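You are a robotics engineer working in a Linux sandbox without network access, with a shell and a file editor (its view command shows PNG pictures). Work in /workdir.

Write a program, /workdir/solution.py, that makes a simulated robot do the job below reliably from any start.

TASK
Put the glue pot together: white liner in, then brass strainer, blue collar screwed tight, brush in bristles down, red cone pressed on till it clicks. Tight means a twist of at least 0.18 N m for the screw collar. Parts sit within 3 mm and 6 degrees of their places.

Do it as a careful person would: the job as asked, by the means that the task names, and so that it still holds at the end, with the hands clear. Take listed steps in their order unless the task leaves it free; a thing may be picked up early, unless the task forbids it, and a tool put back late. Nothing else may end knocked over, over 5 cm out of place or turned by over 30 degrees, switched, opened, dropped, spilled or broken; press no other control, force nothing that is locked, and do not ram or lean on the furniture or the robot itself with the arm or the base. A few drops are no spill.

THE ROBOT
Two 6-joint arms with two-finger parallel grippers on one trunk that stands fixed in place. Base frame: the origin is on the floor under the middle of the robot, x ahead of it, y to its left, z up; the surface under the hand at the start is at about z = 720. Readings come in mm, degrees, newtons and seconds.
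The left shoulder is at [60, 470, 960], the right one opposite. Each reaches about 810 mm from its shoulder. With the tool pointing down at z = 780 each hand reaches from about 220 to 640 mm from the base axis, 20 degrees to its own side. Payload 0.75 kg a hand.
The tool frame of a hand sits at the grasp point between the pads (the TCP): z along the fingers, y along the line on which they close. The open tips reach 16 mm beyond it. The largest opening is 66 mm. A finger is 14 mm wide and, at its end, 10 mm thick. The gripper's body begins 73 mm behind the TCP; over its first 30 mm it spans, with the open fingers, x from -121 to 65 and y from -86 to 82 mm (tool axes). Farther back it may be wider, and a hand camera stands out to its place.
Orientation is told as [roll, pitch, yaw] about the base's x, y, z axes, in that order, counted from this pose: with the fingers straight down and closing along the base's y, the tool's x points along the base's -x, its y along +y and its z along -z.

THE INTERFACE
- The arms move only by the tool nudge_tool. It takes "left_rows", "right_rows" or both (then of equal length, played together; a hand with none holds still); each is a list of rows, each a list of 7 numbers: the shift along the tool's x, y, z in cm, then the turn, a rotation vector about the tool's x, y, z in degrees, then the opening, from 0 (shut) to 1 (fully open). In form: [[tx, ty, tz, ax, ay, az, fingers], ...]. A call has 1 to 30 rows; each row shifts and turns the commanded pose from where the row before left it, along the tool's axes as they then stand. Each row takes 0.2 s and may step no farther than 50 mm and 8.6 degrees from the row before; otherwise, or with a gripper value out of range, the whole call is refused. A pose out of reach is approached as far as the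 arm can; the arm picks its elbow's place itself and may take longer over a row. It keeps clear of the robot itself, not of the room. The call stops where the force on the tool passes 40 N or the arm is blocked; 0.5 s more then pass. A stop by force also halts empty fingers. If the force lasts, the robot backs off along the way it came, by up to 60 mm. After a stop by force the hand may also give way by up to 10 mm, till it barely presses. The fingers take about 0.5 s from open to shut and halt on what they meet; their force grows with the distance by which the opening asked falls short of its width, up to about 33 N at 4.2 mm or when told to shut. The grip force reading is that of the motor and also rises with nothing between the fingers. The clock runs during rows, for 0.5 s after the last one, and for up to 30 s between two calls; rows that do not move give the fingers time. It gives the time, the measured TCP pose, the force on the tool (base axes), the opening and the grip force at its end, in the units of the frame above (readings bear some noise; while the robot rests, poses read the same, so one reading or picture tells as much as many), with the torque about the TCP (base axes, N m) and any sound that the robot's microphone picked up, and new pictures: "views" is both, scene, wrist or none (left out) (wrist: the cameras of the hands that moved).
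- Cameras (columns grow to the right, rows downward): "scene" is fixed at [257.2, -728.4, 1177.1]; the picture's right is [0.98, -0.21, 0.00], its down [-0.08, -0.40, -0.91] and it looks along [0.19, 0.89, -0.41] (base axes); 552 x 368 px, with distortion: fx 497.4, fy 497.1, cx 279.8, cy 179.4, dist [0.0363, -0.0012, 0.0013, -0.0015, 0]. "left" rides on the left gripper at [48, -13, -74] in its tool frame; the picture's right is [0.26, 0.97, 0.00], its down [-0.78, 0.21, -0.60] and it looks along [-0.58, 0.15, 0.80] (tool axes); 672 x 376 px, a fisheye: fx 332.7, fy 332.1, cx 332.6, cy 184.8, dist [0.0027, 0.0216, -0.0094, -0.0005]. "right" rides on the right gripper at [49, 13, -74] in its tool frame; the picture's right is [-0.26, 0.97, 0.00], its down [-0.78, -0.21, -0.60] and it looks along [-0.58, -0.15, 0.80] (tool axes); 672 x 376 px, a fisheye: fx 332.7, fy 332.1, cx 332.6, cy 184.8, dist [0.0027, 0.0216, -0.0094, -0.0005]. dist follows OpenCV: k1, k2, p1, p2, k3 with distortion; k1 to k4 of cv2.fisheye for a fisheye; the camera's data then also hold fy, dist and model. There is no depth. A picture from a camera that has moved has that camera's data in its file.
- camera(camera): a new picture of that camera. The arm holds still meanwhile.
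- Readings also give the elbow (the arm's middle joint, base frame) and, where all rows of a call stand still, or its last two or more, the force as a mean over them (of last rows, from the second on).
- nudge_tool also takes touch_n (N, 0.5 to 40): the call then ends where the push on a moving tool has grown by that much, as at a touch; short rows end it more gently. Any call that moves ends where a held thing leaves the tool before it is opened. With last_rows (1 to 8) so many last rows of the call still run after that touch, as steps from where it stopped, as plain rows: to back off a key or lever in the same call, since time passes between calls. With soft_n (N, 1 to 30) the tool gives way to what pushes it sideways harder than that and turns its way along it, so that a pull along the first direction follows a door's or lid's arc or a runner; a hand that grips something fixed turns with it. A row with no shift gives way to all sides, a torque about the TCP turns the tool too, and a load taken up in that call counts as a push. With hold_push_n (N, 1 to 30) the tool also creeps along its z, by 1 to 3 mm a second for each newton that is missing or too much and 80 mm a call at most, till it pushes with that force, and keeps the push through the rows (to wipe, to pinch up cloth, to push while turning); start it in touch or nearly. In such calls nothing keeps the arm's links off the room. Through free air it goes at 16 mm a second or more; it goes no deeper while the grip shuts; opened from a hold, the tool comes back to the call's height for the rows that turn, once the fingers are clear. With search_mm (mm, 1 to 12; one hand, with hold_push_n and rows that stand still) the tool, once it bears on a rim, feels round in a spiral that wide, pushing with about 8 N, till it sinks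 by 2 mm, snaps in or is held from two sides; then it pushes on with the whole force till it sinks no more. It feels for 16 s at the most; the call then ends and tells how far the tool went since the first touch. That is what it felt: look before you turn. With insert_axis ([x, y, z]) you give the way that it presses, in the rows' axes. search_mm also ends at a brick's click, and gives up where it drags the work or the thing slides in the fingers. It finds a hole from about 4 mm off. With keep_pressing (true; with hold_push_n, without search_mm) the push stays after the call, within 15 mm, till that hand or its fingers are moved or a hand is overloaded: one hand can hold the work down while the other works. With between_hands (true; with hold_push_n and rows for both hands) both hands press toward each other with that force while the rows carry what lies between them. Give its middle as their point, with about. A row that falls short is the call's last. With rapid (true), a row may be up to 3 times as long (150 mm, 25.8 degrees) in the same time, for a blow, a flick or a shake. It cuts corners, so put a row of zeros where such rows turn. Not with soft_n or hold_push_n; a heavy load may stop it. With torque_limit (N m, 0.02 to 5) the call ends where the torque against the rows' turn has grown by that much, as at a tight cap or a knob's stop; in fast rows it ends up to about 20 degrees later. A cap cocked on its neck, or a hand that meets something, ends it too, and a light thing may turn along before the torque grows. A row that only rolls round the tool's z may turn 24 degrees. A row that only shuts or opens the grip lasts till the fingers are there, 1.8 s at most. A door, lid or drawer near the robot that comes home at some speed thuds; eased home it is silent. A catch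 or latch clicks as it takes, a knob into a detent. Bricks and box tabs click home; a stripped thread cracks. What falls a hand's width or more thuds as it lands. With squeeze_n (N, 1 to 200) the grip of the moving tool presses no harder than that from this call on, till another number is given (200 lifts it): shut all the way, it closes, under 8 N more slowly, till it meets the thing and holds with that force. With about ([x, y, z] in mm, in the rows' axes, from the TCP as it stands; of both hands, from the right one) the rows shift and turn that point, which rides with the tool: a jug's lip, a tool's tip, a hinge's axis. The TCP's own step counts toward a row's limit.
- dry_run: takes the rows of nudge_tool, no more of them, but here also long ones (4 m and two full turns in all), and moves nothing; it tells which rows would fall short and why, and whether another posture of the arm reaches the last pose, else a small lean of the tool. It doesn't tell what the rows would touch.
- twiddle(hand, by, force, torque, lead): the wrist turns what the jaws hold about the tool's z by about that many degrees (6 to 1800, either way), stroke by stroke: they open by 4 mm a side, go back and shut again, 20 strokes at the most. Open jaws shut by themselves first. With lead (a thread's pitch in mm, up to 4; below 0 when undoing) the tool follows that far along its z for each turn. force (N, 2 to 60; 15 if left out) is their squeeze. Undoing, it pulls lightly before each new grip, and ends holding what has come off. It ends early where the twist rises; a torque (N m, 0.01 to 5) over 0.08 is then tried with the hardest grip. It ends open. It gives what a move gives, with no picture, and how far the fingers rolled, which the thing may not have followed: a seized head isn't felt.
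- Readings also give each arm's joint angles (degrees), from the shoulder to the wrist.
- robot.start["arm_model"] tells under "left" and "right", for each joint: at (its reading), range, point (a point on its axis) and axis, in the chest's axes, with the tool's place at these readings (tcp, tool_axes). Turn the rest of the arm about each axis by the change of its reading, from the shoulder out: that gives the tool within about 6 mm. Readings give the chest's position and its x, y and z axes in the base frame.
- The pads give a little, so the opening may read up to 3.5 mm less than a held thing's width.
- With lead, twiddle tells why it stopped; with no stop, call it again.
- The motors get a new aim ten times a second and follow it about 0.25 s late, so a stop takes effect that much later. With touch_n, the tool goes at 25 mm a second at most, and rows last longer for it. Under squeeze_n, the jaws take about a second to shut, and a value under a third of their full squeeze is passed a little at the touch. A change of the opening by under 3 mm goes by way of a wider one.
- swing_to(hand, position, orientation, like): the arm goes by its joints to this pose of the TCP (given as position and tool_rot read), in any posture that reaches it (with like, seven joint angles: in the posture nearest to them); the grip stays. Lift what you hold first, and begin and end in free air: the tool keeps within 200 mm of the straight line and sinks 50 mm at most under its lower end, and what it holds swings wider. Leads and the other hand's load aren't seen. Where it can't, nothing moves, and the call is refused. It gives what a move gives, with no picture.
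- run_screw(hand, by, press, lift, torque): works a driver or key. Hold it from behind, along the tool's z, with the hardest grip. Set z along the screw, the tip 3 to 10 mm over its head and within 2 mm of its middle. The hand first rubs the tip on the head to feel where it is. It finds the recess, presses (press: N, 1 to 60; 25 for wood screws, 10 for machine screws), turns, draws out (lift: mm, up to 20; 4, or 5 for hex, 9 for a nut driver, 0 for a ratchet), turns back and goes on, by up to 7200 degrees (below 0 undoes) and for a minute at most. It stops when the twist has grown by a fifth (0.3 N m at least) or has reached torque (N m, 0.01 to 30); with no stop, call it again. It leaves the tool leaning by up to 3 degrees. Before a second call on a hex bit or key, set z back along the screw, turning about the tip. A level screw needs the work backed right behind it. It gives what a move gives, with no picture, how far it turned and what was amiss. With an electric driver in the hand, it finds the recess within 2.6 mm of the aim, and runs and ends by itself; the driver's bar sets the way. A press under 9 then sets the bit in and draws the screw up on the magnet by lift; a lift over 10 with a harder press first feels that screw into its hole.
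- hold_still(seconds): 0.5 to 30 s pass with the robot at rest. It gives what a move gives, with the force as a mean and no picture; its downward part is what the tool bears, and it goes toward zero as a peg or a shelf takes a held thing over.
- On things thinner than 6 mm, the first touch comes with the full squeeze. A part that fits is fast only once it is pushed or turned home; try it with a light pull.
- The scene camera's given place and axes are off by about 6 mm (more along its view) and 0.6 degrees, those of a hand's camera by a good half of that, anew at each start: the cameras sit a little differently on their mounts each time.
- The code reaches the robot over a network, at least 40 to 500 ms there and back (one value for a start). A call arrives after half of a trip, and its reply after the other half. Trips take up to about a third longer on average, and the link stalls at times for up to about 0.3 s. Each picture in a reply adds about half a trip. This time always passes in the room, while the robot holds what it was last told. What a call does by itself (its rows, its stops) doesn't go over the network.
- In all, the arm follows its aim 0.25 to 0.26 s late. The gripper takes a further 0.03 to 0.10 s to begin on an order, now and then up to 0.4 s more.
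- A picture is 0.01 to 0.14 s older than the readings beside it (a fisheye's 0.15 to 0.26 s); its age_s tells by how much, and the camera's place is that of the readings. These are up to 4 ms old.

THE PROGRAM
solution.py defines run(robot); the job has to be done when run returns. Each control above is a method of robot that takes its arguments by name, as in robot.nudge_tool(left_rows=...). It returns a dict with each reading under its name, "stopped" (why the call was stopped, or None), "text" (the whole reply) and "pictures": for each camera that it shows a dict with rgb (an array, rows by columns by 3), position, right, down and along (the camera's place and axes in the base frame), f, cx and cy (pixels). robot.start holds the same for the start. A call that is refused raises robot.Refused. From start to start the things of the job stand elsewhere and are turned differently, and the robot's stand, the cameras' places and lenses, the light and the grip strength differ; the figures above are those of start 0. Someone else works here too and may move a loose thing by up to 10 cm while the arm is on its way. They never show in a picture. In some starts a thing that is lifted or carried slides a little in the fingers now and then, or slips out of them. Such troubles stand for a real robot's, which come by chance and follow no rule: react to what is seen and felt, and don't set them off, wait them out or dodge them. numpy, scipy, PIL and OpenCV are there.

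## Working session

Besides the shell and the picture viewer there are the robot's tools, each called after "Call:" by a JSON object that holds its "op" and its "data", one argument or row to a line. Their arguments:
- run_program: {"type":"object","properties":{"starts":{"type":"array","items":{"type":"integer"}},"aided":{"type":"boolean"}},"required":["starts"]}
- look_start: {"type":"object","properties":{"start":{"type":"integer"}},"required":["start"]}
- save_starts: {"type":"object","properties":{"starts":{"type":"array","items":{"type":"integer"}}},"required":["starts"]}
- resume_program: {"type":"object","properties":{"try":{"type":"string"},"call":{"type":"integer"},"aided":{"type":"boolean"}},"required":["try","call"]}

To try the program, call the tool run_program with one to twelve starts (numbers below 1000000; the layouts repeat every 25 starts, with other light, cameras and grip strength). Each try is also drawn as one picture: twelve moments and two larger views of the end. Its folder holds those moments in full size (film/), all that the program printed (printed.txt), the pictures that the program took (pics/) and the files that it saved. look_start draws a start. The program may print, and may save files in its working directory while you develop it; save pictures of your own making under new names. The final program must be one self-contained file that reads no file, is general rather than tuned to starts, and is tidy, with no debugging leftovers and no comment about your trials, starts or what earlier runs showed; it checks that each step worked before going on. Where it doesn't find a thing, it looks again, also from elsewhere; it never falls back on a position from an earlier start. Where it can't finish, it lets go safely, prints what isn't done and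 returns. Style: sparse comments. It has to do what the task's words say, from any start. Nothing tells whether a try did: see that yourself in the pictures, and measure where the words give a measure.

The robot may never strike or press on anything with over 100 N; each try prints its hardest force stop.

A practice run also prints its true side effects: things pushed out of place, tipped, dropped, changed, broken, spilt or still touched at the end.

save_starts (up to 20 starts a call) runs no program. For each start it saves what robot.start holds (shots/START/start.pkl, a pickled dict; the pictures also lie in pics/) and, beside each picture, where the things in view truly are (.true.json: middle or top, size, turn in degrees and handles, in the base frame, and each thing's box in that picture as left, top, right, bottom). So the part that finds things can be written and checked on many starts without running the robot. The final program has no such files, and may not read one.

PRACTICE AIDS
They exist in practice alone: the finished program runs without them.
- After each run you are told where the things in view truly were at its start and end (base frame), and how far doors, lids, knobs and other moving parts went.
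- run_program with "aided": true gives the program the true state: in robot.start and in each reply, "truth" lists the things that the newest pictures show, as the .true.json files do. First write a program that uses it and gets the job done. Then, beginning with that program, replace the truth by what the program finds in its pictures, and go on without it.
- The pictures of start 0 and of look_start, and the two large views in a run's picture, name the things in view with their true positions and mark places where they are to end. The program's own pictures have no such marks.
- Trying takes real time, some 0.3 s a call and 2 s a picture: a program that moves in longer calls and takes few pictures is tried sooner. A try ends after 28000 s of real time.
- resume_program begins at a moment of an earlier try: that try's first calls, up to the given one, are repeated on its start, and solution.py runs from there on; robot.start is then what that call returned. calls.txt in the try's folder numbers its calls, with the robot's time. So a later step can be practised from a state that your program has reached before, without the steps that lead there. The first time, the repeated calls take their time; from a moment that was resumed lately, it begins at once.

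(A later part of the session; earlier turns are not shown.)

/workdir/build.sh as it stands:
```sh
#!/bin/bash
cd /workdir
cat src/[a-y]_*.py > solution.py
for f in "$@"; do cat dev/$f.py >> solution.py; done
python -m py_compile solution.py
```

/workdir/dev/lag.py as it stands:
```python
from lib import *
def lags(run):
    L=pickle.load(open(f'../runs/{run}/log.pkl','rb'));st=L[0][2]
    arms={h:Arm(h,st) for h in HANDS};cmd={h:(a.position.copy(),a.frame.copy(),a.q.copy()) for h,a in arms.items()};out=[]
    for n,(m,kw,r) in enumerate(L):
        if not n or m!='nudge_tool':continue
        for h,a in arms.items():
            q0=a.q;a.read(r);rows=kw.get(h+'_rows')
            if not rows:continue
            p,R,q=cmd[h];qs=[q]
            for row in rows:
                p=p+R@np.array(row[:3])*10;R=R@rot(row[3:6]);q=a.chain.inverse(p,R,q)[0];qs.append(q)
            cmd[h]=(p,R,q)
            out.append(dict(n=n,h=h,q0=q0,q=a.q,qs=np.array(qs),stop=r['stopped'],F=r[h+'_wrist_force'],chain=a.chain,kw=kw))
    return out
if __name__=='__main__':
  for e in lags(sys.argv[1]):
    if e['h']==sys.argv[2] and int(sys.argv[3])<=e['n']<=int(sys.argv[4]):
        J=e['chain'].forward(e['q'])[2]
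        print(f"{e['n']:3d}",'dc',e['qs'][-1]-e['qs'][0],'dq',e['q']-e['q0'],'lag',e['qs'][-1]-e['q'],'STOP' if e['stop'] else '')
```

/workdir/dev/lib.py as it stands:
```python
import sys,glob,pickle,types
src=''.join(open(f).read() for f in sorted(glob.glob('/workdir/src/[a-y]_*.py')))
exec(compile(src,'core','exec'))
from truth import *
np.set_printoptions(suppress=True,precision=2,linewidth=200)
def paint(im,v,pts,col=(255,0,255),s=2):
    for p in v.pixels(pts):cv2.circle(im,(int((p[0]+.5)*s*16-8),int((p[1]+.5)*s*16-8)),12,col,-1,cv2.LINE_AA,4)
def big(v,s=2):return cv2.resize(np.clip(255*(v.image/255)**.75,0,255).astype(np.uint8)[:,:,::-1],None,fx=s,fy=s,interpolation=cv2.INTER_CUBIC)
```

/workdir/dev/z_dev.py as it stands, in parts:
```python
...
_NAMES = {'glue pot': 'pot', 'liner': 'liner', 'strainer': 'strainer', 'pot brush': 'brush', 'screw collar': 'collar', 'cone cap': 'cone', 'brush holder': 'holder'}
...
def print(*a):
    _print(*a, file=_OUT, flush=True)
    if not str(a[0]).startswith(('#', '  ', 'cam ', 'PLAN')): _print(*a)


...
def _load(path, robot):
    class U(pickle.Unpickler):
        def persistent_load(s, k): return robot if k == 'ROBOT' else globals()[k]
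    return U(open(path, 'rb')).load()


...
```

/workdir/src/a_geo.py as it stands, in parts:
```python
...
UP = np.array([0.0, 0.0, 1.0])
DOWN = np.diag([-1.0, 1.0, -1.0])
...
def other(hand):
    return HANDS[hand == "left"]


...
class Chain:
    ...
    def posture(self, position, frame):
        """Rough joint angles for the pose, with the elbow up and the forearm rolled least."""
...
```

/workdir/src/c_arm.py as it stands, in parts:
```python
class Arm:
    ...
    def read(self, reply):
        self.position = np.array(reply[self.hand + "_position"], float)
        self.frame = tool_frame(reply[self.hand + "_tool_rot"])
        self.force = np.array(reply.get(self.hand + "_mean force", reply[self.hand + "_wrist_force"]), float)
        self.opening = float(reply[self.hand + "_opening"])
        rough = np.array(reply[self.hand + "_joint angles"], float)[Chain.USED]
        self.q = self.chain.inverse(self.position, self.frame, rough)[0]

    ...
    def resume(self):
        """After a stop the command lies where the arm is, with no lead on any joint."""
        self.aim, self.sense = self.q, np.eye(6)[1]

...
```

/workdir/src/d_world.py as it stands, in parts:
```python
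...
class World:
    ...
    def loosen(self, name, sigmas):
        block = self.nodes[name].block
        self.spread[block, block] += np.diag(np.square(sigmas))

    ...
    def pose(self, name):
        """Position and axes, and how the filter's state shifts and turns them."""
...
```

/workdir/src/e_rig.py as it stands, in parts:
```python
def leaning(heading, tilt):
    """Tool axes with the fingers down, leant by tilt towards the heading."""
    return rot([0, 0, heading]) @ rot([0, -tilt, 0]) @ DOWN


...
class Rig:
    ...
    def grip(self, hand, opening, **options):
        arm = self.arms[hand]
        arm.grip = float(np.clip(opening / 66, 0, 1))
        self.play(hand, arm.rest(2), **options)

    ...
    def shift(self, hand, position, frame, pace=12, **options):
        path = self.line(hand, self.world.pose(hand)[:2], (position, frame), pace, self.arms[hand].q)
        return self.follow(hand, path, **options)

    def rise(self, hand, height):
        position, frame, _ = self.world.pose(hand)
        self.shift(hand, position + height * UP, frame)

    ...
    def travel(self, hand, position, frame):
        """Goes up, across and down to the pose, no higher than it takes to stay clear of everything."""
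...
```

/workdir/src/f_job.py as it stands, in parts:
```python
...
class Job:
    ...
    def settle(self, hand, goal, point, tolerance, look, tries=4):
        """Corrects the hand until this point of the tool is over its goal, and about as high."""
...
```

```bash
cd /workdir && grep -v "^    see" runs/013_start1/debug.txt | sed -n '22,200p' | cut -c1-290
```

```text
#17 t60.4 nudge l n5  p[496.4 140.9 796.6] F[-0.9  2.   2.1] Tz0.01 op65.9/0.0 
        pot*[353.9  36.6 720.4][-0.  0.] T[ 5.1 -1.7  0.1]t0y-81 | lin*[490.  146.1 720.3][-0.   0.1] T[ 5.  -3.2 -0.5]t0y-8
#19 t63.9 nudge l n2  p[497.  140.3 795.9] F[-2.9  2.2  4.6] Tz0.0 op49.7/25.7 
        pot*[353.9  36.7 720.5][-0.  0.] T[ 5.2 -1.7  0. ]t0y-81 | lin*[490.3 145.7 720.2][0.  0.2] in[ 3.3 -0.1 72.6][  0.1   0.2 -57.3] T[ 4.6 -2.8 -0.4]t0y-8
#21 t67.5 nudge l n6  p[495.2 140.7 821.7] F[ 0.3  0.4 -5.1] Tz0.02 op49.7/26.2 
        pot*[353.8  36.7 720.5][-0.1  0. ] T[ 5.2 -1.7  0. ]t0y-81 | lin*[489.1 146.7 746.6][ 0.  -0.2] in[ 3.3 -0.2 72.6][  0.    0.2 -57.3] T[ 4.9 -3.6  0.2]t0y-8
#23 t72.5 nudge l n12  p[356.2  29.5 901.8] F[  7.2 -11.8  -1.9] Tz0.04 op49.7/26.0 
        pot*[354.9  36.1 720.4][-0.1  0. ] T[ 4.1 -1.1  0.1]t0y-81 | lin*[353.2  36.1 825.6][ 0.2 -0.2] in[ 3.2 -0.2 72.8][ -0.1   0.3 -57.3] pot[ -1.7  -0.  105.2] T[ 3.7 -1.9  0.2]t1y-28
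#25 t77.4 nudge l n7  p[360.3  30.1 881.4] F[ 2.1 -2.3  3.2] Tz0.03 op49.7/25.8 
        pot*[354.7  36.1 720.4][-0.  0.] T[ 4.3 -1.1  0.1]t0y-81 | lin*[357.6  35.8 804.6][-0.2  0.4] in[ 3.2 -0.2 72.8][ -0.1   0.3 -57.3] pot[ 2.9 -0.2 84.1] T[ 4.6 -2.1  0.2]t0y-27
    miss [-2.9  0.3 -0.1] 0.4
#27 t82.4 nudge l n7  p[355.8  29.5 881.1] F[-2.9  4.   1.4] Tz0.01 op49.7/26.2 
        pot*[354.7  35.9 720.5][-0.  0.] T[ 4.3 -1.  -0. ]t0y-81 | lin*[352.8  35.7 804.6][ 0.1 -0.2] in[ 3.2 -0.2 72.7][ -0.1   0.2 -57.3] pot[-1.9 -0.3 84.1] T[ 4.2 -1.5  0.2]t0y-28
    miss [ 1.9  0.3 -0.1] 0.3
#29 t87.4 nudge l n7  p[358.7  31.3 880.7] F[ 0.6 -2.2  3.4] Tz0.0 op49.7/26.0 
        pot*[354.7  35.8 720.6][-0.  0.] T[ 4.4 -0.8 -0.1]t0y-81 | lin*[355.7  36.5 804. ][-0.2  0.4] in[ 3.1 -0.2 72.7][ -0.1   0.2 -57.3] pot[ 1.   0.7 83.4] T[ 4.4 -0.8 -0.2]t0y-27
    miss [-1.1 -0.7  0.6] 0.3
#31 t96.9 nudge l n5 {'hold_push_n': 6, 'insert_axis': [0.007632916198927728, -0.0032950040747344784, 0.9999654401720327], 'search_mm': 4} p[358.5  29.6 817.5] F[-1.8  2.4  1.7] Tz-0.02 op49.7/26.1 ['the left tool went since the first touch: [0.0, 0.0, -7.9]', 'stopped in row 5 (left hand)
        pot*[354.7  35.6 720.9][-0.  0.] T[ 4.3 -1.7 -0.4]t0y-81 | lin*[355.   34.6 741.2][-0.2 -0.1] in[ 3.3 -0.2 72.8][ -0.3   0.2 -57.3] pot[ 0.3 -1.  20.3] T[ 4.1 -0.5 -0.4]t1y-28
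#33 t100.9 nudge l n2  p[358.6  29.6 817.6] F[-0.7  1.4  0.8] Tz-0.01 op65.6/0.2 
#34 t102.9 nudge l n6  p[359.3  27.9 854.9] F[ 0.   0.9 -4.8] Tz0.02 op65.6/0.1 
        pot*[354.7  35.7 720.9][-0.  0.] T[ 4.3 -1.8 -0.4]t0y-81 | lin*[354.6  35.8 737.6][0.1 0.1] at[-0.   0.1 16.7] T[ 4.3 -1.9 -0.8]t0y-28
  STATE 35
PLAN strainer ('left', -30, 0)
#36 t109.2 nudge l n14  p[436.5 220.7 833.9] F[ 8.  -5.  -2.7] Tz-0.1 op65.6/0.1 
        pot*[355.3  36.1 721.5][-0.  0.] T[ 3.7 -2.1 -1. ]t0y-81 | lin?[355.3  36.2 738.2][0.1 0.1] at[-0.   0.1 16.7] T[ 3.7 -2.2 -1.4]t0y-28 | str*[432.9 224.  721.1][ 0. -0.] T[ 3.1 -1.  -0.8]t0y-126
#38 t112.5 nudge l n6  p[436.7 220.7 818.5] F[ 1.8 -1.   3.4] Tz-0.02 op65.6/0.2 
        pot*[355.5  36.7 721.6][-0.   0.1] T[ 3.5 -2.8 -1.1]t0y-81 | lin?[355.4  36.8 738.3][0.1 0.2] at[-0.   0.1 16.7] T[ 3.5 -2.9 -1.5]t0y-28 | str*[433.  224.1 721.2][ 0. -0.] T[ 3.  -1.1 -0.9]t0y-126
    miss [ 1.2  0.5 -1.1] 0.3
#40 t115.8 nudge l n6  p[438.6 222.1 798.9] F[-0.8  1.   3.3] Tz0.0 op65.6/0.0 
        pot*[355.   37.4 721.6][-0.   0.1] T[ 4.  -3.5 -1.1]t0y-81 | lin?[354.9  37.5 738.3][0.1 0.2] at[-0.   0.1 16.6] T[ 4.  -3.6 -1.5]t0y-28 | str*[432.9 224.2 721.2][ 0.  -0.1] T[ 3.1 -1.1 -0.9]t0y-126
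#42 t119.0 nudge l n2  p[438.5 222.2 798.5] F[-1.3  0.7  6.1] Tz-0.05 op48.3/26.0 
        pot*[355.1  37.9 721.8][-0.   0.1] T[ 3.9 -4.  -1.3]t0y-81 | lin?[355.1  38.  738.4][0.1 0.2] at[-0.   0.1 16.6] T[ 3.9 -4.1 -1.6]t0y-28 | str*[433.5 224.9 720.8][ 0.1 -0.2] in[ 3.2 -0.5 75.4][ -0.    0.3 -57.3] T[ 3.5 -1.8 -0.5]t0y-127
#44 t122.6 nudge l n6  p[438.8 221.5 821.9] F[-0.9  1.6 -5.5] Tz0.02 op48.3/25.7 
        pot*[355.4  37.9 721.8][-0.   0.1] T[ 3.6 -4.  -1.3]t0y-81 | lin?[355.4  38.  738.5][0.1 0.2] at[-0.   0.1 16.6] T[ 3.5 -4.1 -1.7]t0y-28 | str*[434.2 224.7 744.8][ 0.3 -0.3] in[ 3.2 -0.4 75.4][ -0.1   0.2 -57.3] T[ 3.6 -1.6 -1.5]t0y-126
#46 t128.7 nudge l n18  p[355.9  35.2 918.9] F[-7.1 10.9 -2.4] Tz0.0 op48.3/26.2 
        pot*[355.2  35.3 721.8][-0.   0.1] T[ 3.9 -1.3 -1.3]t0y-81 | lin*[354.9  35.3 738.5][-0.   0.1] at[-0.2 -0.  16.7] T[ 4.1 -1.3 -1.7]t0y-28 | str*[354.   39.2 840.8][-0.4  0.6] in[ 3.1 -0.4 75.6][ -0.1   0.3 -57.3] pot[ -1.2   4.  119. ] T[ 4.3 -0.6 -1.5]t1y-157
#48 t133.3 nudge l n6  p[358.2  29.4 894.2] F[ 2.  -2.   2.8] Tz0.02 op48.3/25.5 
        pot*[355.1  35.2 721.8][-0.   0.1] T[ 3.9 -1.2 -1.3]t0y-81 | lin*[354.8  35.2 738.4][-0.   0.2] at[-0.3  0.  16.5] T[ 4.2 -1.3 -1.6]t0y-28 | str*[355.4  34.5 815.5][-0.1  0.2] in[ 3.1 -0.4 75.6][ -0.1   0.2 -57.3] pot[ 0.3 -0.7 93.6] T[ 4.7 -1.6 -1.2]t0y-157
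    miss [-0.3  0.8  0.4] 0.2
#50 t158.2 nudge l n5 {'hold_push_n': 6, 'insert_axis': [0.005343995334359625, -0.003286648922248452, 0.9999803196327056], 'search_mm': 4} p[360.7  27.6 827.1] F[-13.9  13.2  11.3] Tz-0.09 op47.3/23.6 ['the left tool went since the first touch: [2.1, -0.6, -0.9]']
        pot*[355.   35.1 721.9][-0.   0.1] T[ 4.  -1.2 -1.4]t0y-81 | lin*[354.7  35.1 738.4][-0.   0.2] at[-0.3 -0.  16.5] T[ 5.3 -1.2 -0.6]t0y-22 | str*[356.1  32.6 748.3][0.2 1. ] in[ 3.9 -0.4 75.8][  0.7   0.1 -57.3] pot[ 1.1 -2.5 26.4] T[ 3.7 -0.2 -1. ]t1y-166
#52 t162.1 nudge l n2  p[367.6  29.5 826.9] F[-1.6  1.8 12.6] Tz-0.22 op65.1/1.4 
#53 t164.2 nudge l n6  p[368.3  32.7 848.2] F[-0.2 -0.8 -4.6] Tz0.01 op65.2/0.0 
        pot*[355.   35.3 721.9][-0.   0.1] T[ 4.  -1.3 -1.4]t0y-81 | lin*[354.7  35.2 738.5][0.1 0.3] at[-0.3 -0.1 16.6] T[ 5.3 -1.4 -1.7]t0y-21 | str*[355.1  35.3 747.8][0.4 0.2] at[ 0.1 -0.  25.9] T[ 4.6 -1.4 -1.5]t0y-167
  STATE 54
PLAN collar ('right', 40, 15)
#55 t173.6 nudge l n25  p[364.7 362.9 993.4] F[ 7.7 -1.8  0.6] Tz0.05 op65.2/0.1 
#56 t179.8 nudge r n26  p[472.8 -52.2 800. ] F[-7.7 -9.4  1.6] Tz0.01 op66.1/0.2 
        pot*[354.8  35.1 722.1][-0.   0.1] T[ 4.2 -1.2 -1.6]t0y-81 | lin?[354.5  35.  738.7][0.1 0.3] at[-0.3 -0.1 16.6] T[ 5.4 -1.2 -1.9]t0y-21 | str?[355.   35.1 748. ][0.4 0.2] at[ 0.1 -0.  25.9] T[ 4.8 -1.3 -1.7]t0y-167 | col*[487.3 -48.5 721.7][-0.2  0.1] T[ 4.7 -0.5 -1.5]t0y-70
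#58 t183.9 nudge r n8  p[489.8 -45.7 783.9] F[1.6 1.9 2.5] Tz0.0 op66.1/0.1 
        pot*[355.1  35.2 722. ][-0.   0.1] T[ 3.9 -1.3 -1.5]t0y-81 | lin?[354.8  35.2 738.7][0.1 0.3] at[-0.3 -0.1 16.6] T[ 5.2 -1.3 -1.9]t0y-21 | str?[355.2  35.2 748. ][0.4 0.2] at[ 0.1 -0.  26. ] T[ 4.6 -1.4 -1.7]t0y-167 | col*[487.5 -48.2 721.7][-0.2  0.1] T[ 4.5 -0.8 -1.5]t0y-70
    miss [0.8 1.5 0.4] 0.4
#60 t187.8 nudge r n7  p[490.1 -42.8 780.6] F[-5.4 -6.   2.6] Tz0.06 op66.1/0.1 
        pot*[355.1  35.2 722. ][-0.   0.1] T[ 3.9 -1.3 -1.5]t0y-81 | lin?[354.8  35.2 738.7][0.  0.3] at[-0.3 -0.1 16.6] T[ 5.1 -1.3 -1.9]t0y-21 | str?[355.3  35.3 748. ][0.4 0.2] at[ 0.1 -0.  26. ] T[ 4.5 -1.4 -1.7]t0y-167 | col*[487.6 -48.2 721.7][-0.1  0.1] T[ 4.5 -0.8 -1.5]t0y-70
    miss [ 0.2 -1.3  3.6] 0.5
#62 t191.9 nudge r n8  p[489.7 -43.5 751.6] F[1.9 2.  2.3] Tz-0.06 op66.1/0.0 
        pot*[355.2  35.4 722.1][-0.   0.1] T[ 3.8 -1.5 -1.6]t0y-81 | lin?[354.9  35.3 738.8][0.  0.3] at[-0.3 -0.1 16.6] T[ 5.  -1.5 -1.9]t0y-21 | str?[355.4  35.4 748.1][0.4 0.3] at[ 0.1 -0.  25.9] T[ 4.4 -1.6 -1.8]t0y-167 | col*[487.7 -48.1 721.7][-0.1  0.1] T[ 4.3 -0.9 -1.5]t0y-70
#64 t194.9 nudge r n2  p[489.2 -44.2 750.3] F[-5.5 -5.7  3.4] Tz-0.01 op58.2/25.0 
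        pot*[355.4  35.6 722.1][-0.   0.1] T[ 3.6 -1.6 -1.6]t0y-81 | lin?[355.1  35.5 738.7][0.  0.3] at[-0.3 -0.1 16.6] T[ 4.9 -1.7 -1.9]t0y-21 | str?[355.5  35.6 748. ][0.4 0.3] at[ 0.1 -0.  25.9] T[ 4.2 -1.7 -1.7]t0y-167 | col*[487.3 -47.6 721.7][0.2 0.1] in[ 7.9 -0.1 29. ][-15.5   0.2 
#66 t198.9 nudge r n6  p[490.7 -44.9 773.8] F[ 6.9  7.6 -5.1] Tz0.0 op58.2/26.2 
        pot*[355.4  35.6 722. ][-0.   0.1] T[ 3.6 -1.7 -1.5]t0y-81 | lin?[355.1  35.6 738.7][0.  0.3] at[-0.3 -0.1 16.6] T[ 4.9 -1.7 -1.9]t0y-21 | str?[355.5  35.7 748. ][0.4 0.2] at[ 0.1 -0.  25.9] T[ 4.2 -1.8 -1.7]t0y-167 | col*[488.5 -48.4 745.7][0.3 0.2] in[ 7.9 -0.1 29. ][-15.6   0.2 
#68 t204.2 nudge r n12  p[359.5  40.2 878.4] F[ 7.3 12.3 -1.8] Tz0.01 op58.2/26.0 
        pot*[355.9  35.8 722.4][-0.1  0.1] T[ 3.2 -1.8 -1.9]t0y-81 | lin*[355.6  35.7 739.1][0.  0.2] at[-0.3 -0.1 16.7] T[ 4.4 -1.9 -2.3]t0y-21 | str*[356.1  35.9 748.2][0.4 0.2] at[ 0.3  0.1 25.8] T[ 3.6 -2.  -1.9]t0y-167 | col*[358.4  37.5 852.2][-0.4  0.2] in[ 7.8 -0.1 29.1][-15.6   0.
#70 t209.4 nudge r n8  p[355.1  37.7 853.2] F[1.1 1.1 3.1] Tz-0.08 op58.2/26.1 
        pot*[355.8  36.  722.6][-0.1  0.1] T[ 3.2 -2.  -2.1]t0y-81 | lin*[355.4  35.8 739.4][0.1 0.2] at[-0.4 -0.2 16.8] T[ 4.5 -1.9 -2.6]t0y-21 | str*[356.1  36.1 748.5][0.4 0.1] at[ 0.3  0.1 25.8] T[ 3.6 -2.2 -2.1]t0y-167 | col*[354.3  35.6 826.5][-0.2 -0. ] in[ 7.8 -0.1 29.1][-15.6   0.
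    miss [ 1.4  0.5 -0.9] 0.2
#72 t214.5 nudge r n7  p[358.   37.2 849.9] F[-0.6 -1.   2.2] Tz-0.03 op58.2/26.2 
        pot*[355.7  36.  722.7][-0.1  0.1] T[ 3.3 -2.1 -2.2]t0y-81 | lin*[355.2  35.7 739.4][0.3 0.3] at[-0.5 -0.3 16.8] T[ 4.6 -1.9 -2.6]t0y-21 | str*[356.   36.2 748.7][0.4 0. ] at[ 0.4  0.1 26. ] T[ 3.7 -2.2 -2.4]t0y-167 | col*[356.8  35.3 823.1][0.  0.3] in[ 7.8 -0.1 29.1][-15.5   0.2 
    miss [-1.2  0.9  2.5] 0.2
#74 t222.6 nudge r n5 {'hold_push_n': 6, 'insert_axis': [0.26669069225988346, -0.0023204385303372396, 0.9637793783989005], 'search_mm': 4} p[357.2  39.5 825.6] F[-2.8 -5.6  1.8] Tz0.03 op58.1/25.7 ['the right tool went since the first touch: [-2.1, -0.4, -10.0]', 'stopped in row 5 (right h
        pot*[355.8  36.  722.7][-0.1  0.1] T[ 3.3 -2.  -2.2]t0y-81 | lin?[355.2  35.7 739.5][0.3 0.3] at[-0.5 -0.3 16.8] T[ 4.6 -1.9 -1.7]t0y-21 | str?[356.1  36.1 748.8][0.4 0. ] at[ 0.4  0.1 26. ] T[ 3.6 -2.2 -2.5]t0y-167 | col*[356.7  38.  799. ][-0.1  0.2] in[ 7.7 -0.2 29.2][-15.9   0.
#76 t226.4 nudge r n2  p[357.1  39.6 825.7] F[-0.6 -1.4  0.4] Tz-0.01 op66.1/0.3 
#77 t228.5 nudge r n6  p[357.4  40.4 863.7] F[-0.5 -0.3 -5.1] Tz0.0 op66.1/0.1 
        pot*[355.7  36.1 722.8][-0.1  0.1] T[ 3.3 -2.2 -2.3]t0y-81 | lin?[355.2  35.9 739.6][0.3 0.3] at[-0.5 -0.3 16.8] | str?[356.1  36.3 748.8][0.5 0. ] at[ 0.4  0.1 26. ] T[ 3.7 -2.3 -2.5]t0y-167 | col*[355.5  36.4 798.1][-0.   0.3] at[-0.1  0.1 75.3] T[ 3.5 -2.5 -1.9]t0y-49
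  STATE 78
#79 t236.8 nudge r n26  p[ 362.2 -377.1  978. ] F[ 7.4  1.  -0.1] Tz-0.09 op66.1/0.2 
#80 t242.3 nudge l n23  p[360.8  33.  870.6] F[-5.8  9.6 -1.2] Tz0.0 op65.2/0.1 
        pot*[355.8  35.8 722.7][-0.1  0.1] T[ 3.3 -1.9 -2.2]t0y-81 | lin?[355.3  35.5 739.5][0.3 0.3] at[-0.5 -0.3 16.8] | str?[356.1  36.  748.7][0.5 0. ] at[ 0.4  0.1 26. ] T[ 3.6 -2.  -2.4]t0y-167 | col*[355.5  36.  798. ][-0.1  0.4] at[-0.3  0.1 75.3] T[ 3.6 -2.2 -1.8]t0y-49
#82 t246.7 nudge l n6  p[356.6  33.  851.7] F[ 1.7 -1.7  3.5] Tz0.0 op65.2/0.1 
        pot*[355.8  35.8 722.7][-0.1  0.1] T[ 3.3 -1.9 -2.2]t0y-81 | lin?[355.3  35.5 739.5][0.3 0.3] at[-0.5 -0.3 16.8] | str?[356.1  36.  748.8][0.5 0. ] at[ 0.4  0.1 26. ] T[ 3.6 -2.  -2.5]t0y-167 | col*[355.5  36.  798.1][-0.1  0.4] at[-0.2  0.  75.3] T[ 3.5 -2.1 -1.9]t0y-49
    miss [ 0.1 -0.6  1.5] 0.3
#84 t251.1 nudge l n6  p[355.5  32.7 827.7] F[-0.5  1.5  2.7] Tz-0.06 op65.2/0.0 
        pot*[355.8  35.8 722.7][-0.   0.1] T[ 3.3 -1.9 -2.2]t0y-81 | lin?[355.3  35.5 739.5][0.3 0.3] at[-0.5 -0.3 16.8] | str?[356.1  36.  748.8][0.5 0. ] at[ 0.4  0.1 26. ] T[ 3.6 -2.  -2.5]t0y-167 | col*[355.5  36.  798.1][-0.1  0.3] at[-0.2  0.  75.4] T[ 3.5 -2.1 -1.9]t0y-49
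  STATE 85
#86 t288.0 twidd l n0 {'by': 180, 'force': 25, 'torque': 0.22, 'lead': 2} p[353.4  29.  813.3] F[ 1.6 -3.6  0.6] Tz-0.01 op66.2/0.0 ['fingers rolled: 180.0', 'strokes: 3']
  truth [('pot', [359.0, 34.0, 759.0], -81.0, 0), ('brush', [329.0, -109.0, 777.0], -15.0, 0), ('collar', [359.0, 34.0, 815.0], 132.0, 0), ('cone', [403.0, -137.0, 748.0], -76.0, 0)]
#88 t317.7 twidd l n0 {'by': 180, 'force': 25, 'torque': 0.22, 'lead': 2} p[358.7  30.5 812.3] F[-0.5  0.4  0.1] Tz-0.01 op66.2/0.0 ['stopped: the force on the tool changed by as much as was asked; the commanded pose is now the measured one', 'fingers rolled: 90.0', 'strokes: 2']
  truth [('pot', [361.0, 34.0, 759.0], -83.0, 0), ('brush', [329.0, -109.0, 777.0], -15.0, 0), ('collar', [361.0, 34.0, 814.0], 48.0, 0), ('cone', [403.0, -137.0, 748.0], -76.0, 0)]
#90 t354.5 twidd l n0 {'by': 180, 'force': 25, 'torque': 0.22, 'lead': 2} p[364.   27.1 840.5] F[ 0.  -0.6  2.5] Tz-0.03 op66.1/0.1 ['stopped: the force on the tool changed by as much as was asked; the commanded pose is now the measured one', 'fingers rolled: 130.0', 'strokes: 2']
  truth [('pot', [364.0, 36.0, 759.0], -86.0, 0), ('brush', [329.0, -109.0, 777.0], -15.0, 0), ('collar', [364.0, 36.0, 814.0], -82.0, 0), ('cone', [403.0, -137.0, 748.0], -76.0, 0)]
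#92 t404.6 twidd l n0 {'by': 180, 'force': 25, 'torque': 0.22, 'lead': 2} p[356.4  22.1 852. ] F[-0.2  0.   1.4] Tz-0.03 op0.0/20.6 ['fingers rolled: 52.0', 'strokes: 1', 'stopped: the grip shut on nothing']
  truth [('pot', [365.0, 36.0, 759.0], -87.0, 0), ('brush', [329.0, -109.0, 777.0], -15.0, 0), ('collar', [365.0, 36.0, 813.0], -168.0, 0), ('cone', [403.0, -137.0, 748.0], -76.0, 0)]
#94 t408.0 twidd l n0 {'by': 180, 'force': 25, 'torque': 0.22, 'lead': 2} p[356.4  22.2 852. ] F[-0.5  0.   1.1] Tz0.01 op0.0/20.0 ['fingers rolled: 0.0', 'strokes: 0', 'stopped: the jaws are shut, and hold nothing']
  truth [('pot', [365.0, 36.0, 759.0], -87.0, 0), ('brush', [329.0, -109.0, 777.0], -15.0, 0), ('collar', [365.0, 36.0, 813.0], -168.0, 0), ('cone', [403.0, -137.0, 748.0], -76.0, 0)]
#96 t411.4 twidd l n0 {'by': 180, 'force': 25, 'torque': 0.22, 'lead': 2} p[356.4  22.2 852. ] F[-0.8 -0.5  0.7] Tz-0.01 op0.0/20.4 ['fingers rolled: 0.0', 'strokes: 0', 'stopped: the jaws are shut, and hold nothing']
  truth [('pot', [365.0, 36.0, 759.0], -87.0, 0), ('brush', [329.0, -109.0, 777.0], -15.0, 0), ('collar', [365.0, 36.0, 813.0], -168.0, 0), ('cone', [403.0, -137.0, 748.0], -76.0, 0)]
real 701 cpu 55 calls 97
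```

```bash
cd /workdir && cat > dev/z_x2.py <<'EOF'


def _tr(r):
    print('   truth', [(_NAMES[t['name']], t['centre'], t['yaw'], t['tilt']) for t in r.get('truth') or [] if _NAMES.get(t['name']) in ('pot', 'collar')], r['left_wrist_torque'], r['left_joint angles'][-1], r['left_position'], r['left_wrist_force'], r['stopped'])


def _experiment(robot):
    job = _load('/workdir/runs/013_start1/state85.pkl', robot)
    arm = job.rig.arms['left']
    print(arm.chain.limits, arm.q, arm.chain.senses)
    def roll(deg, grip, pace=24, lead=0, **kw):
        n = int(np.ceil(abs(deg) / pace))
        return robot.nudge_tool(left_rows=[[0, 0, lead * deg / n / 3600, 0, 0, deg / n, grip]] * n, **kw)
    roll(-150, 1)
    for stroke in range(4):
        robot.nudge_tool(left_rows=[[0] * 7] * 2)
        total = 0
        for k in range(5):
            r = roll(60, 0, pace=6, lead=2, torque_limit=0.3, views='scene'); _tr(r); total += 60
            if r['stopped']: return
        robot.nudge_tool(left_rows=[[0] * 6 + [1]] * 2)
        roll(-total, 1)
EOF
./build.sh z_dev z_x2
```

```text
(no output)
```

Call:
{"op": "resume_program", "data": {
  "try": "013_start1",
  "call": 85,
  "aided": true
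}}

```text
start 1: the program ran to its end; ended at 329 s after 33 calls; force stops 0; side effects: none; picture: runs/014_start1/film.png
truly, at the start (base frame, mm): glue pot middle [359.0, 35.0, 759.0], turned -81.0 degrees; liner middle [495.0, 143.0, 755.0], turned -8.0 degrees; strainer middle [436.0, 223.0, 755.0], turned -126.0 degrees; pot brush middle [329.0, -109.0, 777.0], turned -15.0 degrees; screw collar middle [492.0, -49.0, 740.0], turned -70.0 degrees; cone cap middle [403.0, -137.0, 748.0], turned -76.0 degrees; gluer switch middle [582.0, 305.0, 831.0], turned to -45.0 degrees (shut -45.0, open 45.0); belt switch middle [582.0, 362.0, 831.0], turned to -45.0 degrees (shut -45.0, open 45.0); belt speed dial middle [582.0, 419.0, 831.0], turned to -45.0 degrees (shut -45.0, open 45.0); heater switch middle [582.0, 476.0, 831.0], turned to -45.0 degrees (shut -45.0, open 45.0); brush holder middle [492.0, 40.0, 749.0], turned -90.0 degrees; temperature dial middle [582.0, 533.0, 831.0], turned to 0.0 degrees (shut -45.0, open 45.0)
truly, at the end (base frame, mm): glue pot middle [350.0, 34.0, 759.0], turned -85.0 degrees; strainer middle [351.0, 33.0, 781.0], turned -171.0 degrees; pot brush middle [329.0, -109.0, 777.0], turned -15.0 degrees; screw collar middle [350.0, 34.0, 813.0], turned 79.0 degrees; cone cap middle [403.0, -137.0, 748.0], turned -76.0 degrees; brush holder middle [492.0, 40.0, 749.0], turned -90.0 degrees; gluer switch middle [582.0, 305.0, 831.0], turned to -45.0 degrees (shut -45.0, open 45.0); belt switch middle [582.0, 362.0, 831.0], turned to -45.0 degrees (shut -45.0, open 45.0); size 41 right insole middle [751.0, -363.0, 754.0]; size 41 right insole middle [755.0, -379.0, 756.0]
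truly, parts that move: gluer switch turns from -45 (shut) to 45 (open) degrees: -45 at the start, -45 to -45 on the way, -45 at the end; belt switch turns from -45 (shut) to 45 (open) degrees: -45 at the start, -45 to -45 on the way, -45 at the end; belt speed dial turns from -45 (shut) to 45 (open) degrees: -45 at the start, -45 to -45 on the way, -45 at the end; heater switch turns from -45 (shut) to 45 (open) degrees: -45 at the start, -45 to -45 on the way, -45 at the end; temperature dial turns from -45 (shut) to 45 (open) degrees: 0 at the start, 0 to 0 on the way, 0 at the end
[[-175.  175.]
 [-104.   70.]
 [   2.  178.]
 [-175.  175.]
 [-105.  126.]
 [-175.  175.]] [54.2 42.5 70.   5.1 66.6  4.4] [-1.  1.  1. -1.  1. -1.]
real 185 cpu 1 calls 33
```

```bash
cd /workdir && grep -v "^#" runs/014_start1/debug.txt | cut -c1-260
```

```text
[[-175.  175.]
 [-104.   70.]
 [   2.  178.]
 [-175.  175.]
 [-105.  126.]
 [-175.  175.]] [54.2 42.5 70.   5.1 66.6  4.4] [-1.  1.  1. -1.  1. -1.]
   truth [('pot', [359.0, 35.0, 759.0], -80.0, 0), ('collar', [359.0, 35.0, 816.0], -102.0, 0)] [0.26, 0.07, 0.04] 98.5 [351.4, 30.3, 840.9] [3.7, -1.7, 8.6] None
   truth [('pot', [360.0, 34.0, 760.0], -81.0, 1), ('collar', [360.0, 33.0, 816.0], -160.0, 1)] [-0.12, -0.02, 0.1] 38.8 [351.2, 34.2, 841.1] [-2.9, 12.1, 8.3] None
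   truth [('pot', [364.0, 31.0, 760.0], -87.0, 1), ('collar', [362.0, 31.0, 816.0], 140.0, 2)] [0.13, 0.23, 0.07] -21.2 [358.3, 35.9, 841.4] [3.8, 6.0, 3.9] None
   truth [('pot', [363.0, 30.0, 761.0], -89.0, 2), ('collar', [360.0, 31.0, 817.0], 80.0, 2)] [0.12, -0.29, 0.04] -81.4 [361.8, 33.6, 841.9] [9.4, -3.1, 2.8] None
   truth [('pot', [361.0, 35.0, 762.0], -85.0, 3), ('collar', [358.0, 36.0, 817.0], 20.0, 3)] [0.03, -0.22, -0.02] -141.3 [360.1, 32.4, 842.5] [8.8, -1.8, 3.0] None
   truth [('pot', [362.0, 34.0, 760.0], -86.0, 1), ('collar', [361.0, 34.0, 816.0], -128.0, 1)] [0.11, -0.01, 0.01] 98.8 [355.4, 31.3, 841.5] [3.9, 2.4, 2.2] None
   truth [('pot', [359.0, 32.0, 759.0], -88.0, 0), ('collar', [359.0, 31.0, 815.0], 172.0, 0)] [-0.45, -0.05, 0.07] 38.9 [353.0, 31.9, 840.5] [-2.9, 10.4, -0.9] None
   truth [('pot', [359.0, 31.0, 760.0], -89.0, 1), ('collar', [359.0, 31.0, 816.0], 112.0, 1)] [-0.02, 0.5, 0.05] -21.3 [354.8, 32.8, 840.6] [6.5, 0.2, 4.9] None
   truth [('pot', [359.0, 31.0, 760.0], -89.0, 1), ('collar', [358.0, 31.0, 816.0], 52.0, 1)] [0.0, 0.04, 0.07] -80.9 [356.9, 32.4, 840.5] [3.8, 2.3, 0.1] None
   truth [('pot', [357.0, 36.0, 760.0], -83.0, 1), ('collar', [356.0, 35.0, 815.0], -8.0, 1)] [-0.08, 0.16, -0.03] -141.7 [355.7, 33.1, 840.0] [6.9, -0.2, 4.5] None
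   truth [('pot', [357.0, 36.0, 759.0], -83.0, 0), ('collar', [357.0, 36.0, 815.0], 139.0, 0)] [-0.33, -0.26, 0.12] 98.9 [349.9, 31.8, 838.2] [-0.3, 7.0, 2.8] None
   truth [('pot', [359.0, 36.0, 759.0], -85.0, 0), ('collar', [359.0, 35.0, 815.0], 80.0, 1)] [-0.05, 0.04, 0.09] 38.9 [351.1, 35.7, 837.2] [0.6, 8.3, 6.6] None
   truth [('pot', [361.0, 34.0, 760.0], -89.0, 1), ('collar', [361.0, 33.0, 815.0], 20.0, 1)] [-0.04, -0.18, 0.11] -21.0 [356.5, 36.6, 837.4] [1.1, 10.7, -0.5] None
   truth [('pot', [354.0, 35.0, 760.0], -81.0, 1), ('collar', [354.0, 34.0, 815.0], -40.0, 1)] [-0.3, -0.35, 0.01] -81.3 [354.7, 35.9, 836.8] [-2.6, 10.0, 2.8] None
   truth [('pot', [350.0, 34.0, 759.0], -77.0, 0), ('collar', [350.0, 34.0, 814.0], -101.0, 0)] [-0.05, 0.21, 0.04] -141.1 [350.8, 31.4, 836.5] [2.8, -0.6, 0.4] None
   truth [('pot', [350.0, 34.0, 759.0], -77.0, 0), ('collar', [350.0, 34.0, 814.0], -64.0, 0)] [-0.2, -0.24, 0.1] 98.8 [342.9, 29.4, 836.4] [-6.0, 8.6, 2.6] None
   truth [('pot', [358.0, 34.0, 760.0], -85.0, 1), ('collar', [358.0, 33.0, 814.0], -123.0, 1)] [-0.05, 0.09, 0.07] 39.0 [349.6, 33.4, 836.2] [-2.2, 7.4, 0.7] None
   truth [('pot', [360.0, 30.0, 760.0], -90.0, 1), ('collar', [359.0, 30.0, 814.0], 177.0, 1)] [0.0, -0.1, 0.1] -21.0 [354.8, 34.1, 836.1] [2.6, 5.7, 0.2] None
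   truth [('pot', [352.0, 31.0, 759.0], -88.0, 0), ('collar', [352.0, 31.0, 813.0], 117.0, 0)] [-0.38, -0.39, -0.02] -81.3 [353.2, 33.4, 835.2] [1.2, 4.4, 0.8] None
   truth [('pot', [350.0, 34.0, 759.0], -85.0, 0), ('collar', [350.0, 34.0, 813.0], 57.0, 0)] [-0.46, -0.08, 0.04] -141.0 [351.9, 30.7, 835.3] [-0.1, 4.1, -0.1] None
real 185 cpu 1 calls 33
```

```bash
cd /workdir && grep "^#" runs/014_start1/debug.txt | cut -c1-260; cd dev;  OMP_NUM_THREADS=1 python lag.py 013_start1 left 80 85; python - <<'EOF'
import pickle
L=pickle.load(open('../runs/014_start1/log.pkl','rb'))
for m,kw,r in L[:9]: print(m,r['left_position'],r['left_tool_rot'],r['left_joint angles'])
EOF
```

```text
#1 t245.7 nudge l n7  p[352.4  29.  843. ] F[4.6 0.3 2.6] Tz-0.02 op66.1/1.8 
#2 t247.2 nudge l n2  p[354.1  29.8 842.3] F[ 7.9 -2.9  5.4] Tz-0.07 op57.5/26.2 
#8 t263.4 nudge l n2  p[353.9  31.2 841.2] F[4.3 0.9 2.5] Tz-0.02 op66.2/0.1 
#9 t266.8 nudge l n13  p[354.5  30.3 841.2] F[ 3.1  2.6 -0.6] Tz-0.01 op66.2/0.0 
#10 t268.1 nudge l n2  p[357.5  31.9 842.1] F[10.4 -3.5  8.4] Tz-0.14 op56.6/25.8 
#16 t284.0 nudge l n2  p[352.3  31.1 839.7] F[3.  0.9 2.7] Tz0.03 op66.3/0.0 
#17 t287.3 nudge l n13  p[350.1  29.5 839. ] F[ 0.9  4.2 -1.3] Tz-0.05 op66.3/0.0 
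#18 t289.2 nudge l n2  p[352.9  31.1 839.2] F[ 6.9 -1.7  2.9] Tz-0.12 op57.3/25.8 
#24 t305.1 nudge l n2  p[347.8  29.5 836.4] F[ 1.4 -0.3  0.5] Tz0.02 op66.2/0.1 
#25 t308.4 nudge l n13  p[346.5  28.2 837. ] F[ 1.2 -2.2  1.9] Tz0.0 op66.2/0.0 
#26 t309.8 nudge l n2  p[347.3  28.2 837. ] F[ 3.2 -2.4  0.9] Tz-0.06 op57.6/25.7 
#32 t325.7 nudge l n2  p[346.4  29.9 835.5] F[-4.   5.6 -0.7] Tz0.03 op65.8/0.1 
#33 t329.0 nudge l n13  p[345.4  28.8 834.2] F[ 2.  -3.2  0.3] Tz0.0 op65.8/0.0 
 80 dc [ 47.52  51.02 -48.07 -16.27   2.46  80.45] dq [ 47.71  49.94 -51.07 -18.58   3.74  88.52] lag [  1.62  -3.32 -18.19  -0.18  21.79   4.15] 
 81 dc [0. 0. 0. 0. 0. 0.] dq [ 0.    0.04 -0.1  -0.    0.05  0.01] lag [  1.62  -3.36 -18.09  -0.18  21.73   4.14] 
 82 dc [ 0.44 -2.23  8.18 -0.14 -6.3  -0.11] dq [ 0.48 -0.02  3.84 -0.2  -4.81  0.08] lag [  1.58  -5.56 -13.75  -0.12  20.25   3.95] 
 83 dc [0. 0. 0. 0. 0. 0.] dq [-0.    0.07 -0.05  0.01  0.08  0.  ] lag [  1.58  -5.64 -13.7   -0.13  20.17   3.95] 
 84 dc [-0.37  0.33  3.9   0.44 -4.17  0.1 ] dq [-0.09  2.02  1.07  0.67 -2.76  0.05] lag [  1.29  -7.33 -10.88  -0.35  18.76   3.99] 
 85 dc [0. 0. 0. 0. 0. 0.] dq [-0.01  0.01  0.05  0.   -0.05 -0.01] lag [  1.3   -7.33 -10.92  -0.35  18.81   4.  ] 
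start [345.6, 26.6, 844.8] [-4.2, -1.4, -46.0] [55.7, 40.4, 0.0, 70.4, 4.3, 67.3, 8.1]
nudge_tool [352.4, 29.0, 843.0] [2.3, 3.7, 103.6] [55.2, 40.4, 0.0, 70.6, 3.8, 66.4, 157.2]
nudge_tool [354.1, 29.8, 842.3] [2.2, 3.7, 104.6] [55.0, 40.4, 0.0, 70.7, 3.6, 66.2, 158.1]
nudge_tool [351.4, 30.3, 840.9] [-1.6, 4.0, 45.0] [55.1, 40.4, 0.0, 71.0, 4.1, 66.4, 98.5]
nudge_tool [351.2, 34.2, 841.1] [-3.5, 1.2, -14.7] [54.9, 40.5, 0.0, 70.9, 3.8, 67.4, 38.8]
nudge_tool [358.3, 35.9, 841.4] [-2.2, -3.0, -74.2] [54.3, 40.5, 0.0, 70.8, 3.4, 66.7, -21.2]
nudge_tool [361.8, 33.6, 841.9] [2.5, -3.4, -134.4] [54.2, 40.5, 0.0, 70.6, 3.2, 65.9, -81.4]
nudge_tool [360.1, 32.4, 842.5] [4.2, 0.4, 165.5] [54.4, 40.5, 0.0, 70.5, 3.2, 66.0, -141.3]
nudge_tool [353.9, 31.2, 841.2] [4.2, -0.4, 164.9] [54.9, 40.5, 0.0, 70.8, 3.7, 66.3, -141.7]
```

```bash
cd /workdir && cat > dev/z_x1.py <<'EOF'


def _truth(r, hand):
    print('   truth', [(_NAMES[t['name']], t['centre'], t['yaw'], t['tilt']) for t in r.get('truth') or [] if _NAMES.get(t['name']) in ('pot', 'collar')], r[hand + '_wrist_torque'], r[hand + '_joint angles'][-1], r[hand + '_position'], r[hand + '_wrist_force'], r[hand + '_opening'], [l for l in r['text'].split('\n') if l.startswith(('stopped', 'sound', 'heard'))])


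def _resume(path, robot):
    job = _load(path, robot)
    job.rig.read(robot.start)
    for arm in job.rig.arms.values(): arm.resume()
    return job


def _experiment(robot):
    job = _resume('/workdir/runs/013_start1/state85.pkl', robot); rig, world = job.rig, job.world
    hand = 'left'; arm = rig.arms[hand]
    rig.rise(hand, 30)
    look = lambda: rig.look(hand, other(hand), wanted=['pot'])
    for stroke in range(6):
        pot = world.pose('pot')[0]
        q = arm.chain.posture(pot + 104 * UP, DOWN)
        heading = 155 - q[5]
        goal = lambda h: (world.pose('pot')[0] + (75.4 + 24 + h) * UP, leaning(heading, 0))
        print('q', arm.chain.posture(*goal(0)))
        rig.travel(hand, *goal(55)); look()
        job.settle(hand, lambda: goal(30), np.array([0, 0, 10.]), 1.0, look)
        rig.shift(hand, *goal(0), pace=8)
        look()
        rig.grip(hand, 0)
        stop = None
        for k in range(5):
            r = robot.nudge_tool(left_rows=[[0, 0, 0, 0, 0, 6, 0]] * 10, hold_push_n=8, torque_limit=0.2, views='scene'); rig.read(r); _truth(r, hand)
            stop = r['stopped']
            if stop: break
        if stop:
            for k in range(14):
                r = robot.nudge_tool(left_rows=[[0, 0, 0, 0, 0, 1, 0]] * 3 + [[0] * 7] * 2, hold_push_n=8, views='scene'); rig.read(r); _truth(r, hand)
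            return
        arm.resume()
        rig.grip(hand, 66)
        rig.rise(hand, 35)
        world.loosen('pot', [3, 3, 0, 0, 0, 0]); world.loosen('collar', [0, 0, 2, 0, 0, 0])
        look()
EOF
./build.sh z_dev z_x1
```

```text
(no output)
```

Call:
{"op": "resume_program", "data": {
  "try": "013_start1",
  "call": 85,
  "aided": true
}}

```text
start 1: the program ran to its end; ended at 274 s after 12 calls; force stops 0; side effects: none; picture: runs/015_start1/film.png
truly, at the start (base frame, mm): glue pot middle [359.0, 35.0, 759.0], turned -81.0 degrees; liner middle [495.0, 143.0, 755.0], turned -8.0 degrees; strainer middle [436.0, 223.0, 755.0], turned -126.0 degrees; pot brush middle [329.0, -109.0, 777.0], turned -15.0 degrees; screw collar middle [492.0, -49.0, 740.0], turned -70.0 degrees; cone cap middle [403.0, -137.0, 748.0], turned -76.0 degrees; gluer switch middle [582.0, 305.0, 831.0], turned to -45.0 degrees (shut -45.0, open 45.0); belt switch middle [582.0, 362.0, 831.0], turned to -45.0 degrees (shut -45.0, open 45.0); belt speed dial middle [582.0, 419.0, 831.0], turned to -45.0 degrees (shut -45.0, open 45.0); heater switch middle [582.0, 476.0, 831.0], turned to -45.0 degrees (shut -45.0, open 45.0); brush holder middle [492.0, 40.0, 749.0], turned -90.0 degrees; temperature dial middle [582.0, 533.0, 831.0], turned to 0.0 degrees (shut -45.0, open 45.0)
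truly, at the end (base frame, mm): glue pot middle [359.0, 34.0, 759.0], turned -81.0 degrees; strainer middle [360.0, 34.0, 781.0], turned -165.0 degrees; pot brush middle [329.0, -109.0, 777.0], turned -15.0 degrees; screw collar middle [359.0, 34.0, 816.0], turned -50.0 degrees; cone cap middle [403.0, -137.0, 748.0], turned -76.0 degrees; brush holder middle [492.0, 40.0, 749.0], turned -90.0 degrees; gluer switch middle [582.0, 305.0, 831.0], turned to -45.0 degrees (shut -45.0, open 45.0); belt switch middle [582.0, 362.0, 831.0], turned to -45.0 degrees (shut -45.0, open 45.0); belt speed dial middle [582.0, 419.0, 831.0], turned to -45.0 degrees (shut -45.0, open 45.0); size 41 right insole middle [751.0, -363.0, 754.0]; size 41 right insole middle [755.0, -379.0, 756.0]
truly, parts that move: gluer switch turns from -45 (shut) to 45 (open) degrees: -45 at the start, -45 to -45 on the way, -45 at the end; belt switch turns from -45 (shut) to 45 (open) degrees: -45 at the start, -45 to -45 on the way, -45 at the end; belt speed dial turns from -45 (shut) to 45 (open) degrees: -45 at the start, -45 to -45 on the way, -45 at the end; heater switch turns from -45 (shut) to 45 (open) degrees: -45 at the start, -45 to -45 on the way, -45 at the end; temperature dial turns from -45 (shut) to 45 (open) degrees: 0 at the start, 0 to 0 on the way, 0 at the end
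q [ 55.7  43.2  69.5  -0.   67.3 155. ]
Traceback (most recent call last):
  File "solution.py", line 1268, in run
    globals().get('_experiment', _run)(spy)
    ~~~~~~~~~~~~~~~~~~~~~~~~~~~~~~~~~~^^^^^
  File "solution.py", line 1298, in _experiment
    job.settle(hand, lambda: goal(30), np.array([0, 0, 10.]), 1.0, look)
    ~~~~~~~~~~^^^^^^^^^^^^^^^^^^^^^^^^^^^^^^^^^^^^^^^^^^^^^^^^^^^^^^^^^^
  File "solution.py", line 1095, in settle
    raise Trouble(f"the {hand} hand does not settle")
<run_path>.Trouble: the left hand does not settle

real 40 cpu 6 calls 12
```

```bash
cd /workdir && grep -v "^    see" runs/015_start1/debug.txt | sed 's/| lin.*| col/| col/' | cut -c1-250
```

```text
#1 t245.5 nudge l n6  p[344.8  27.4 869.8] F[ 0.3 -0.7 -4.9] Tz0.0 op65.5/0.0 
q [ 55.7  43.2  69.5  -0.   67.3 155. ]
#2 t252.5 nudge l n30  p[353.6  31.4 892.3] F[-7.   9.2 -2.3] Tz-0.01 op65.5/0.1 
#3 t255.3 nudge l n10  p[356.8  33.8 879.2] F[-0.3  0.2  1.9] Tz-0.02 op65.5/0.0 
        pot*[355.8  35.9 722.8][-0.   0.1] T[ 3.2 -2.  -2.3]t0y-81 | col*[355.6  36.1 798.2][-0.   0.2] at[-0.2  0.  75.4] T[ 3.4 -2.2 -2. ]t0y-50
#5 t259.9 nudge l n7  p[356.1  30.1 855.1] F[ 0.  -1.4  3.8] Tz0.0 op65.5/0.1 
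        pot*[355.8  36.  722.8][-0.   0.1] T[ 3.2 -2.  -2.3]t0y-81 | col*[355.6  36.1 798.2][-0.   0.2] at[-0.1 -0.  75.4] T[ 3.4 -2.2 -2. ]t0y-50
    miss [1.1 1.8 0.2] 0.2
#7 t264.0 nudge l n7  p[358.7  32.6 857.7] F[ 0.9 -1.8  2.9] Tz0.02 op65.5/0.1 
        pot*[355.8  36.  722.8][-0.   0.1] T[ 3.3 -2.1 -2.3]t0y-81 | col*[355.6  36.1 798.2][-0.   0.2] at[-0.1 -0.1 75.4] T[ 3.4 -2.1 -2. ]t0y-50
    miss [-2.1  0.  -3.5] 0.2
#9 t268.4 nudge l n7  p[354.7  33.2 851.6] F[-0.2 -0.1  3.2] Tz-0.06 op65.5/0.1 
        pot*[355.7  36.  722.8][-0.   0.1] T[ 3.3 -2.1 -2.3]t0y-81 | col*[355.6  36.  798.2][-0.   0.1] at[-0.1 -0.1 75.4] T[ 3.4 -2.1 -2. ]t0y-50
    miss [ 2.3 -0.6  2.6] 0.3
#11 t273.1 nudge l n8  p[359.5  33.2 853.6] F[0.4 0.  3.3] Tz0.01 op65.5/0.1 
        pot*[355.6  36.1 722.8][-0.   0.1] T[ 3.4 -2.1 -2.3]t0y-81 | col*[355.5  36.1 798.2][0.  0.1] at[-0.1 -0.1 75.4] T[ 3.5 -2.1 -2. ]t0y-50
    miss [-2.7 -0.4  0.7] 0.2
Traceback (most recent call last):
  File "solution.py", line 1268, in run
    globals().get('_experiment', _run)(spy)
    ~~~~~~~~~~~~~~~~~~~~~~~~~~~~~~~~~~^^^^^
  File "solution.py", line 1298, in _experiment
    job.settle(hand, lambda: goal(30), np.array([0, 0, 10.]), 1.0, look)
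    ~~~~~~~~~~^^^^^^^^^^^^^^^^^^^^^^^^^^^^^^^^^^^^^^^^^^^^^^^^^^^^^^^^^^
  File "solution.py", line 1095, in settle
    raise Trouble(f"the {hand} hand does not settle")
<run_path>.Trouble: the left hand does not settle

real 40 cpu 6 calls 12
```

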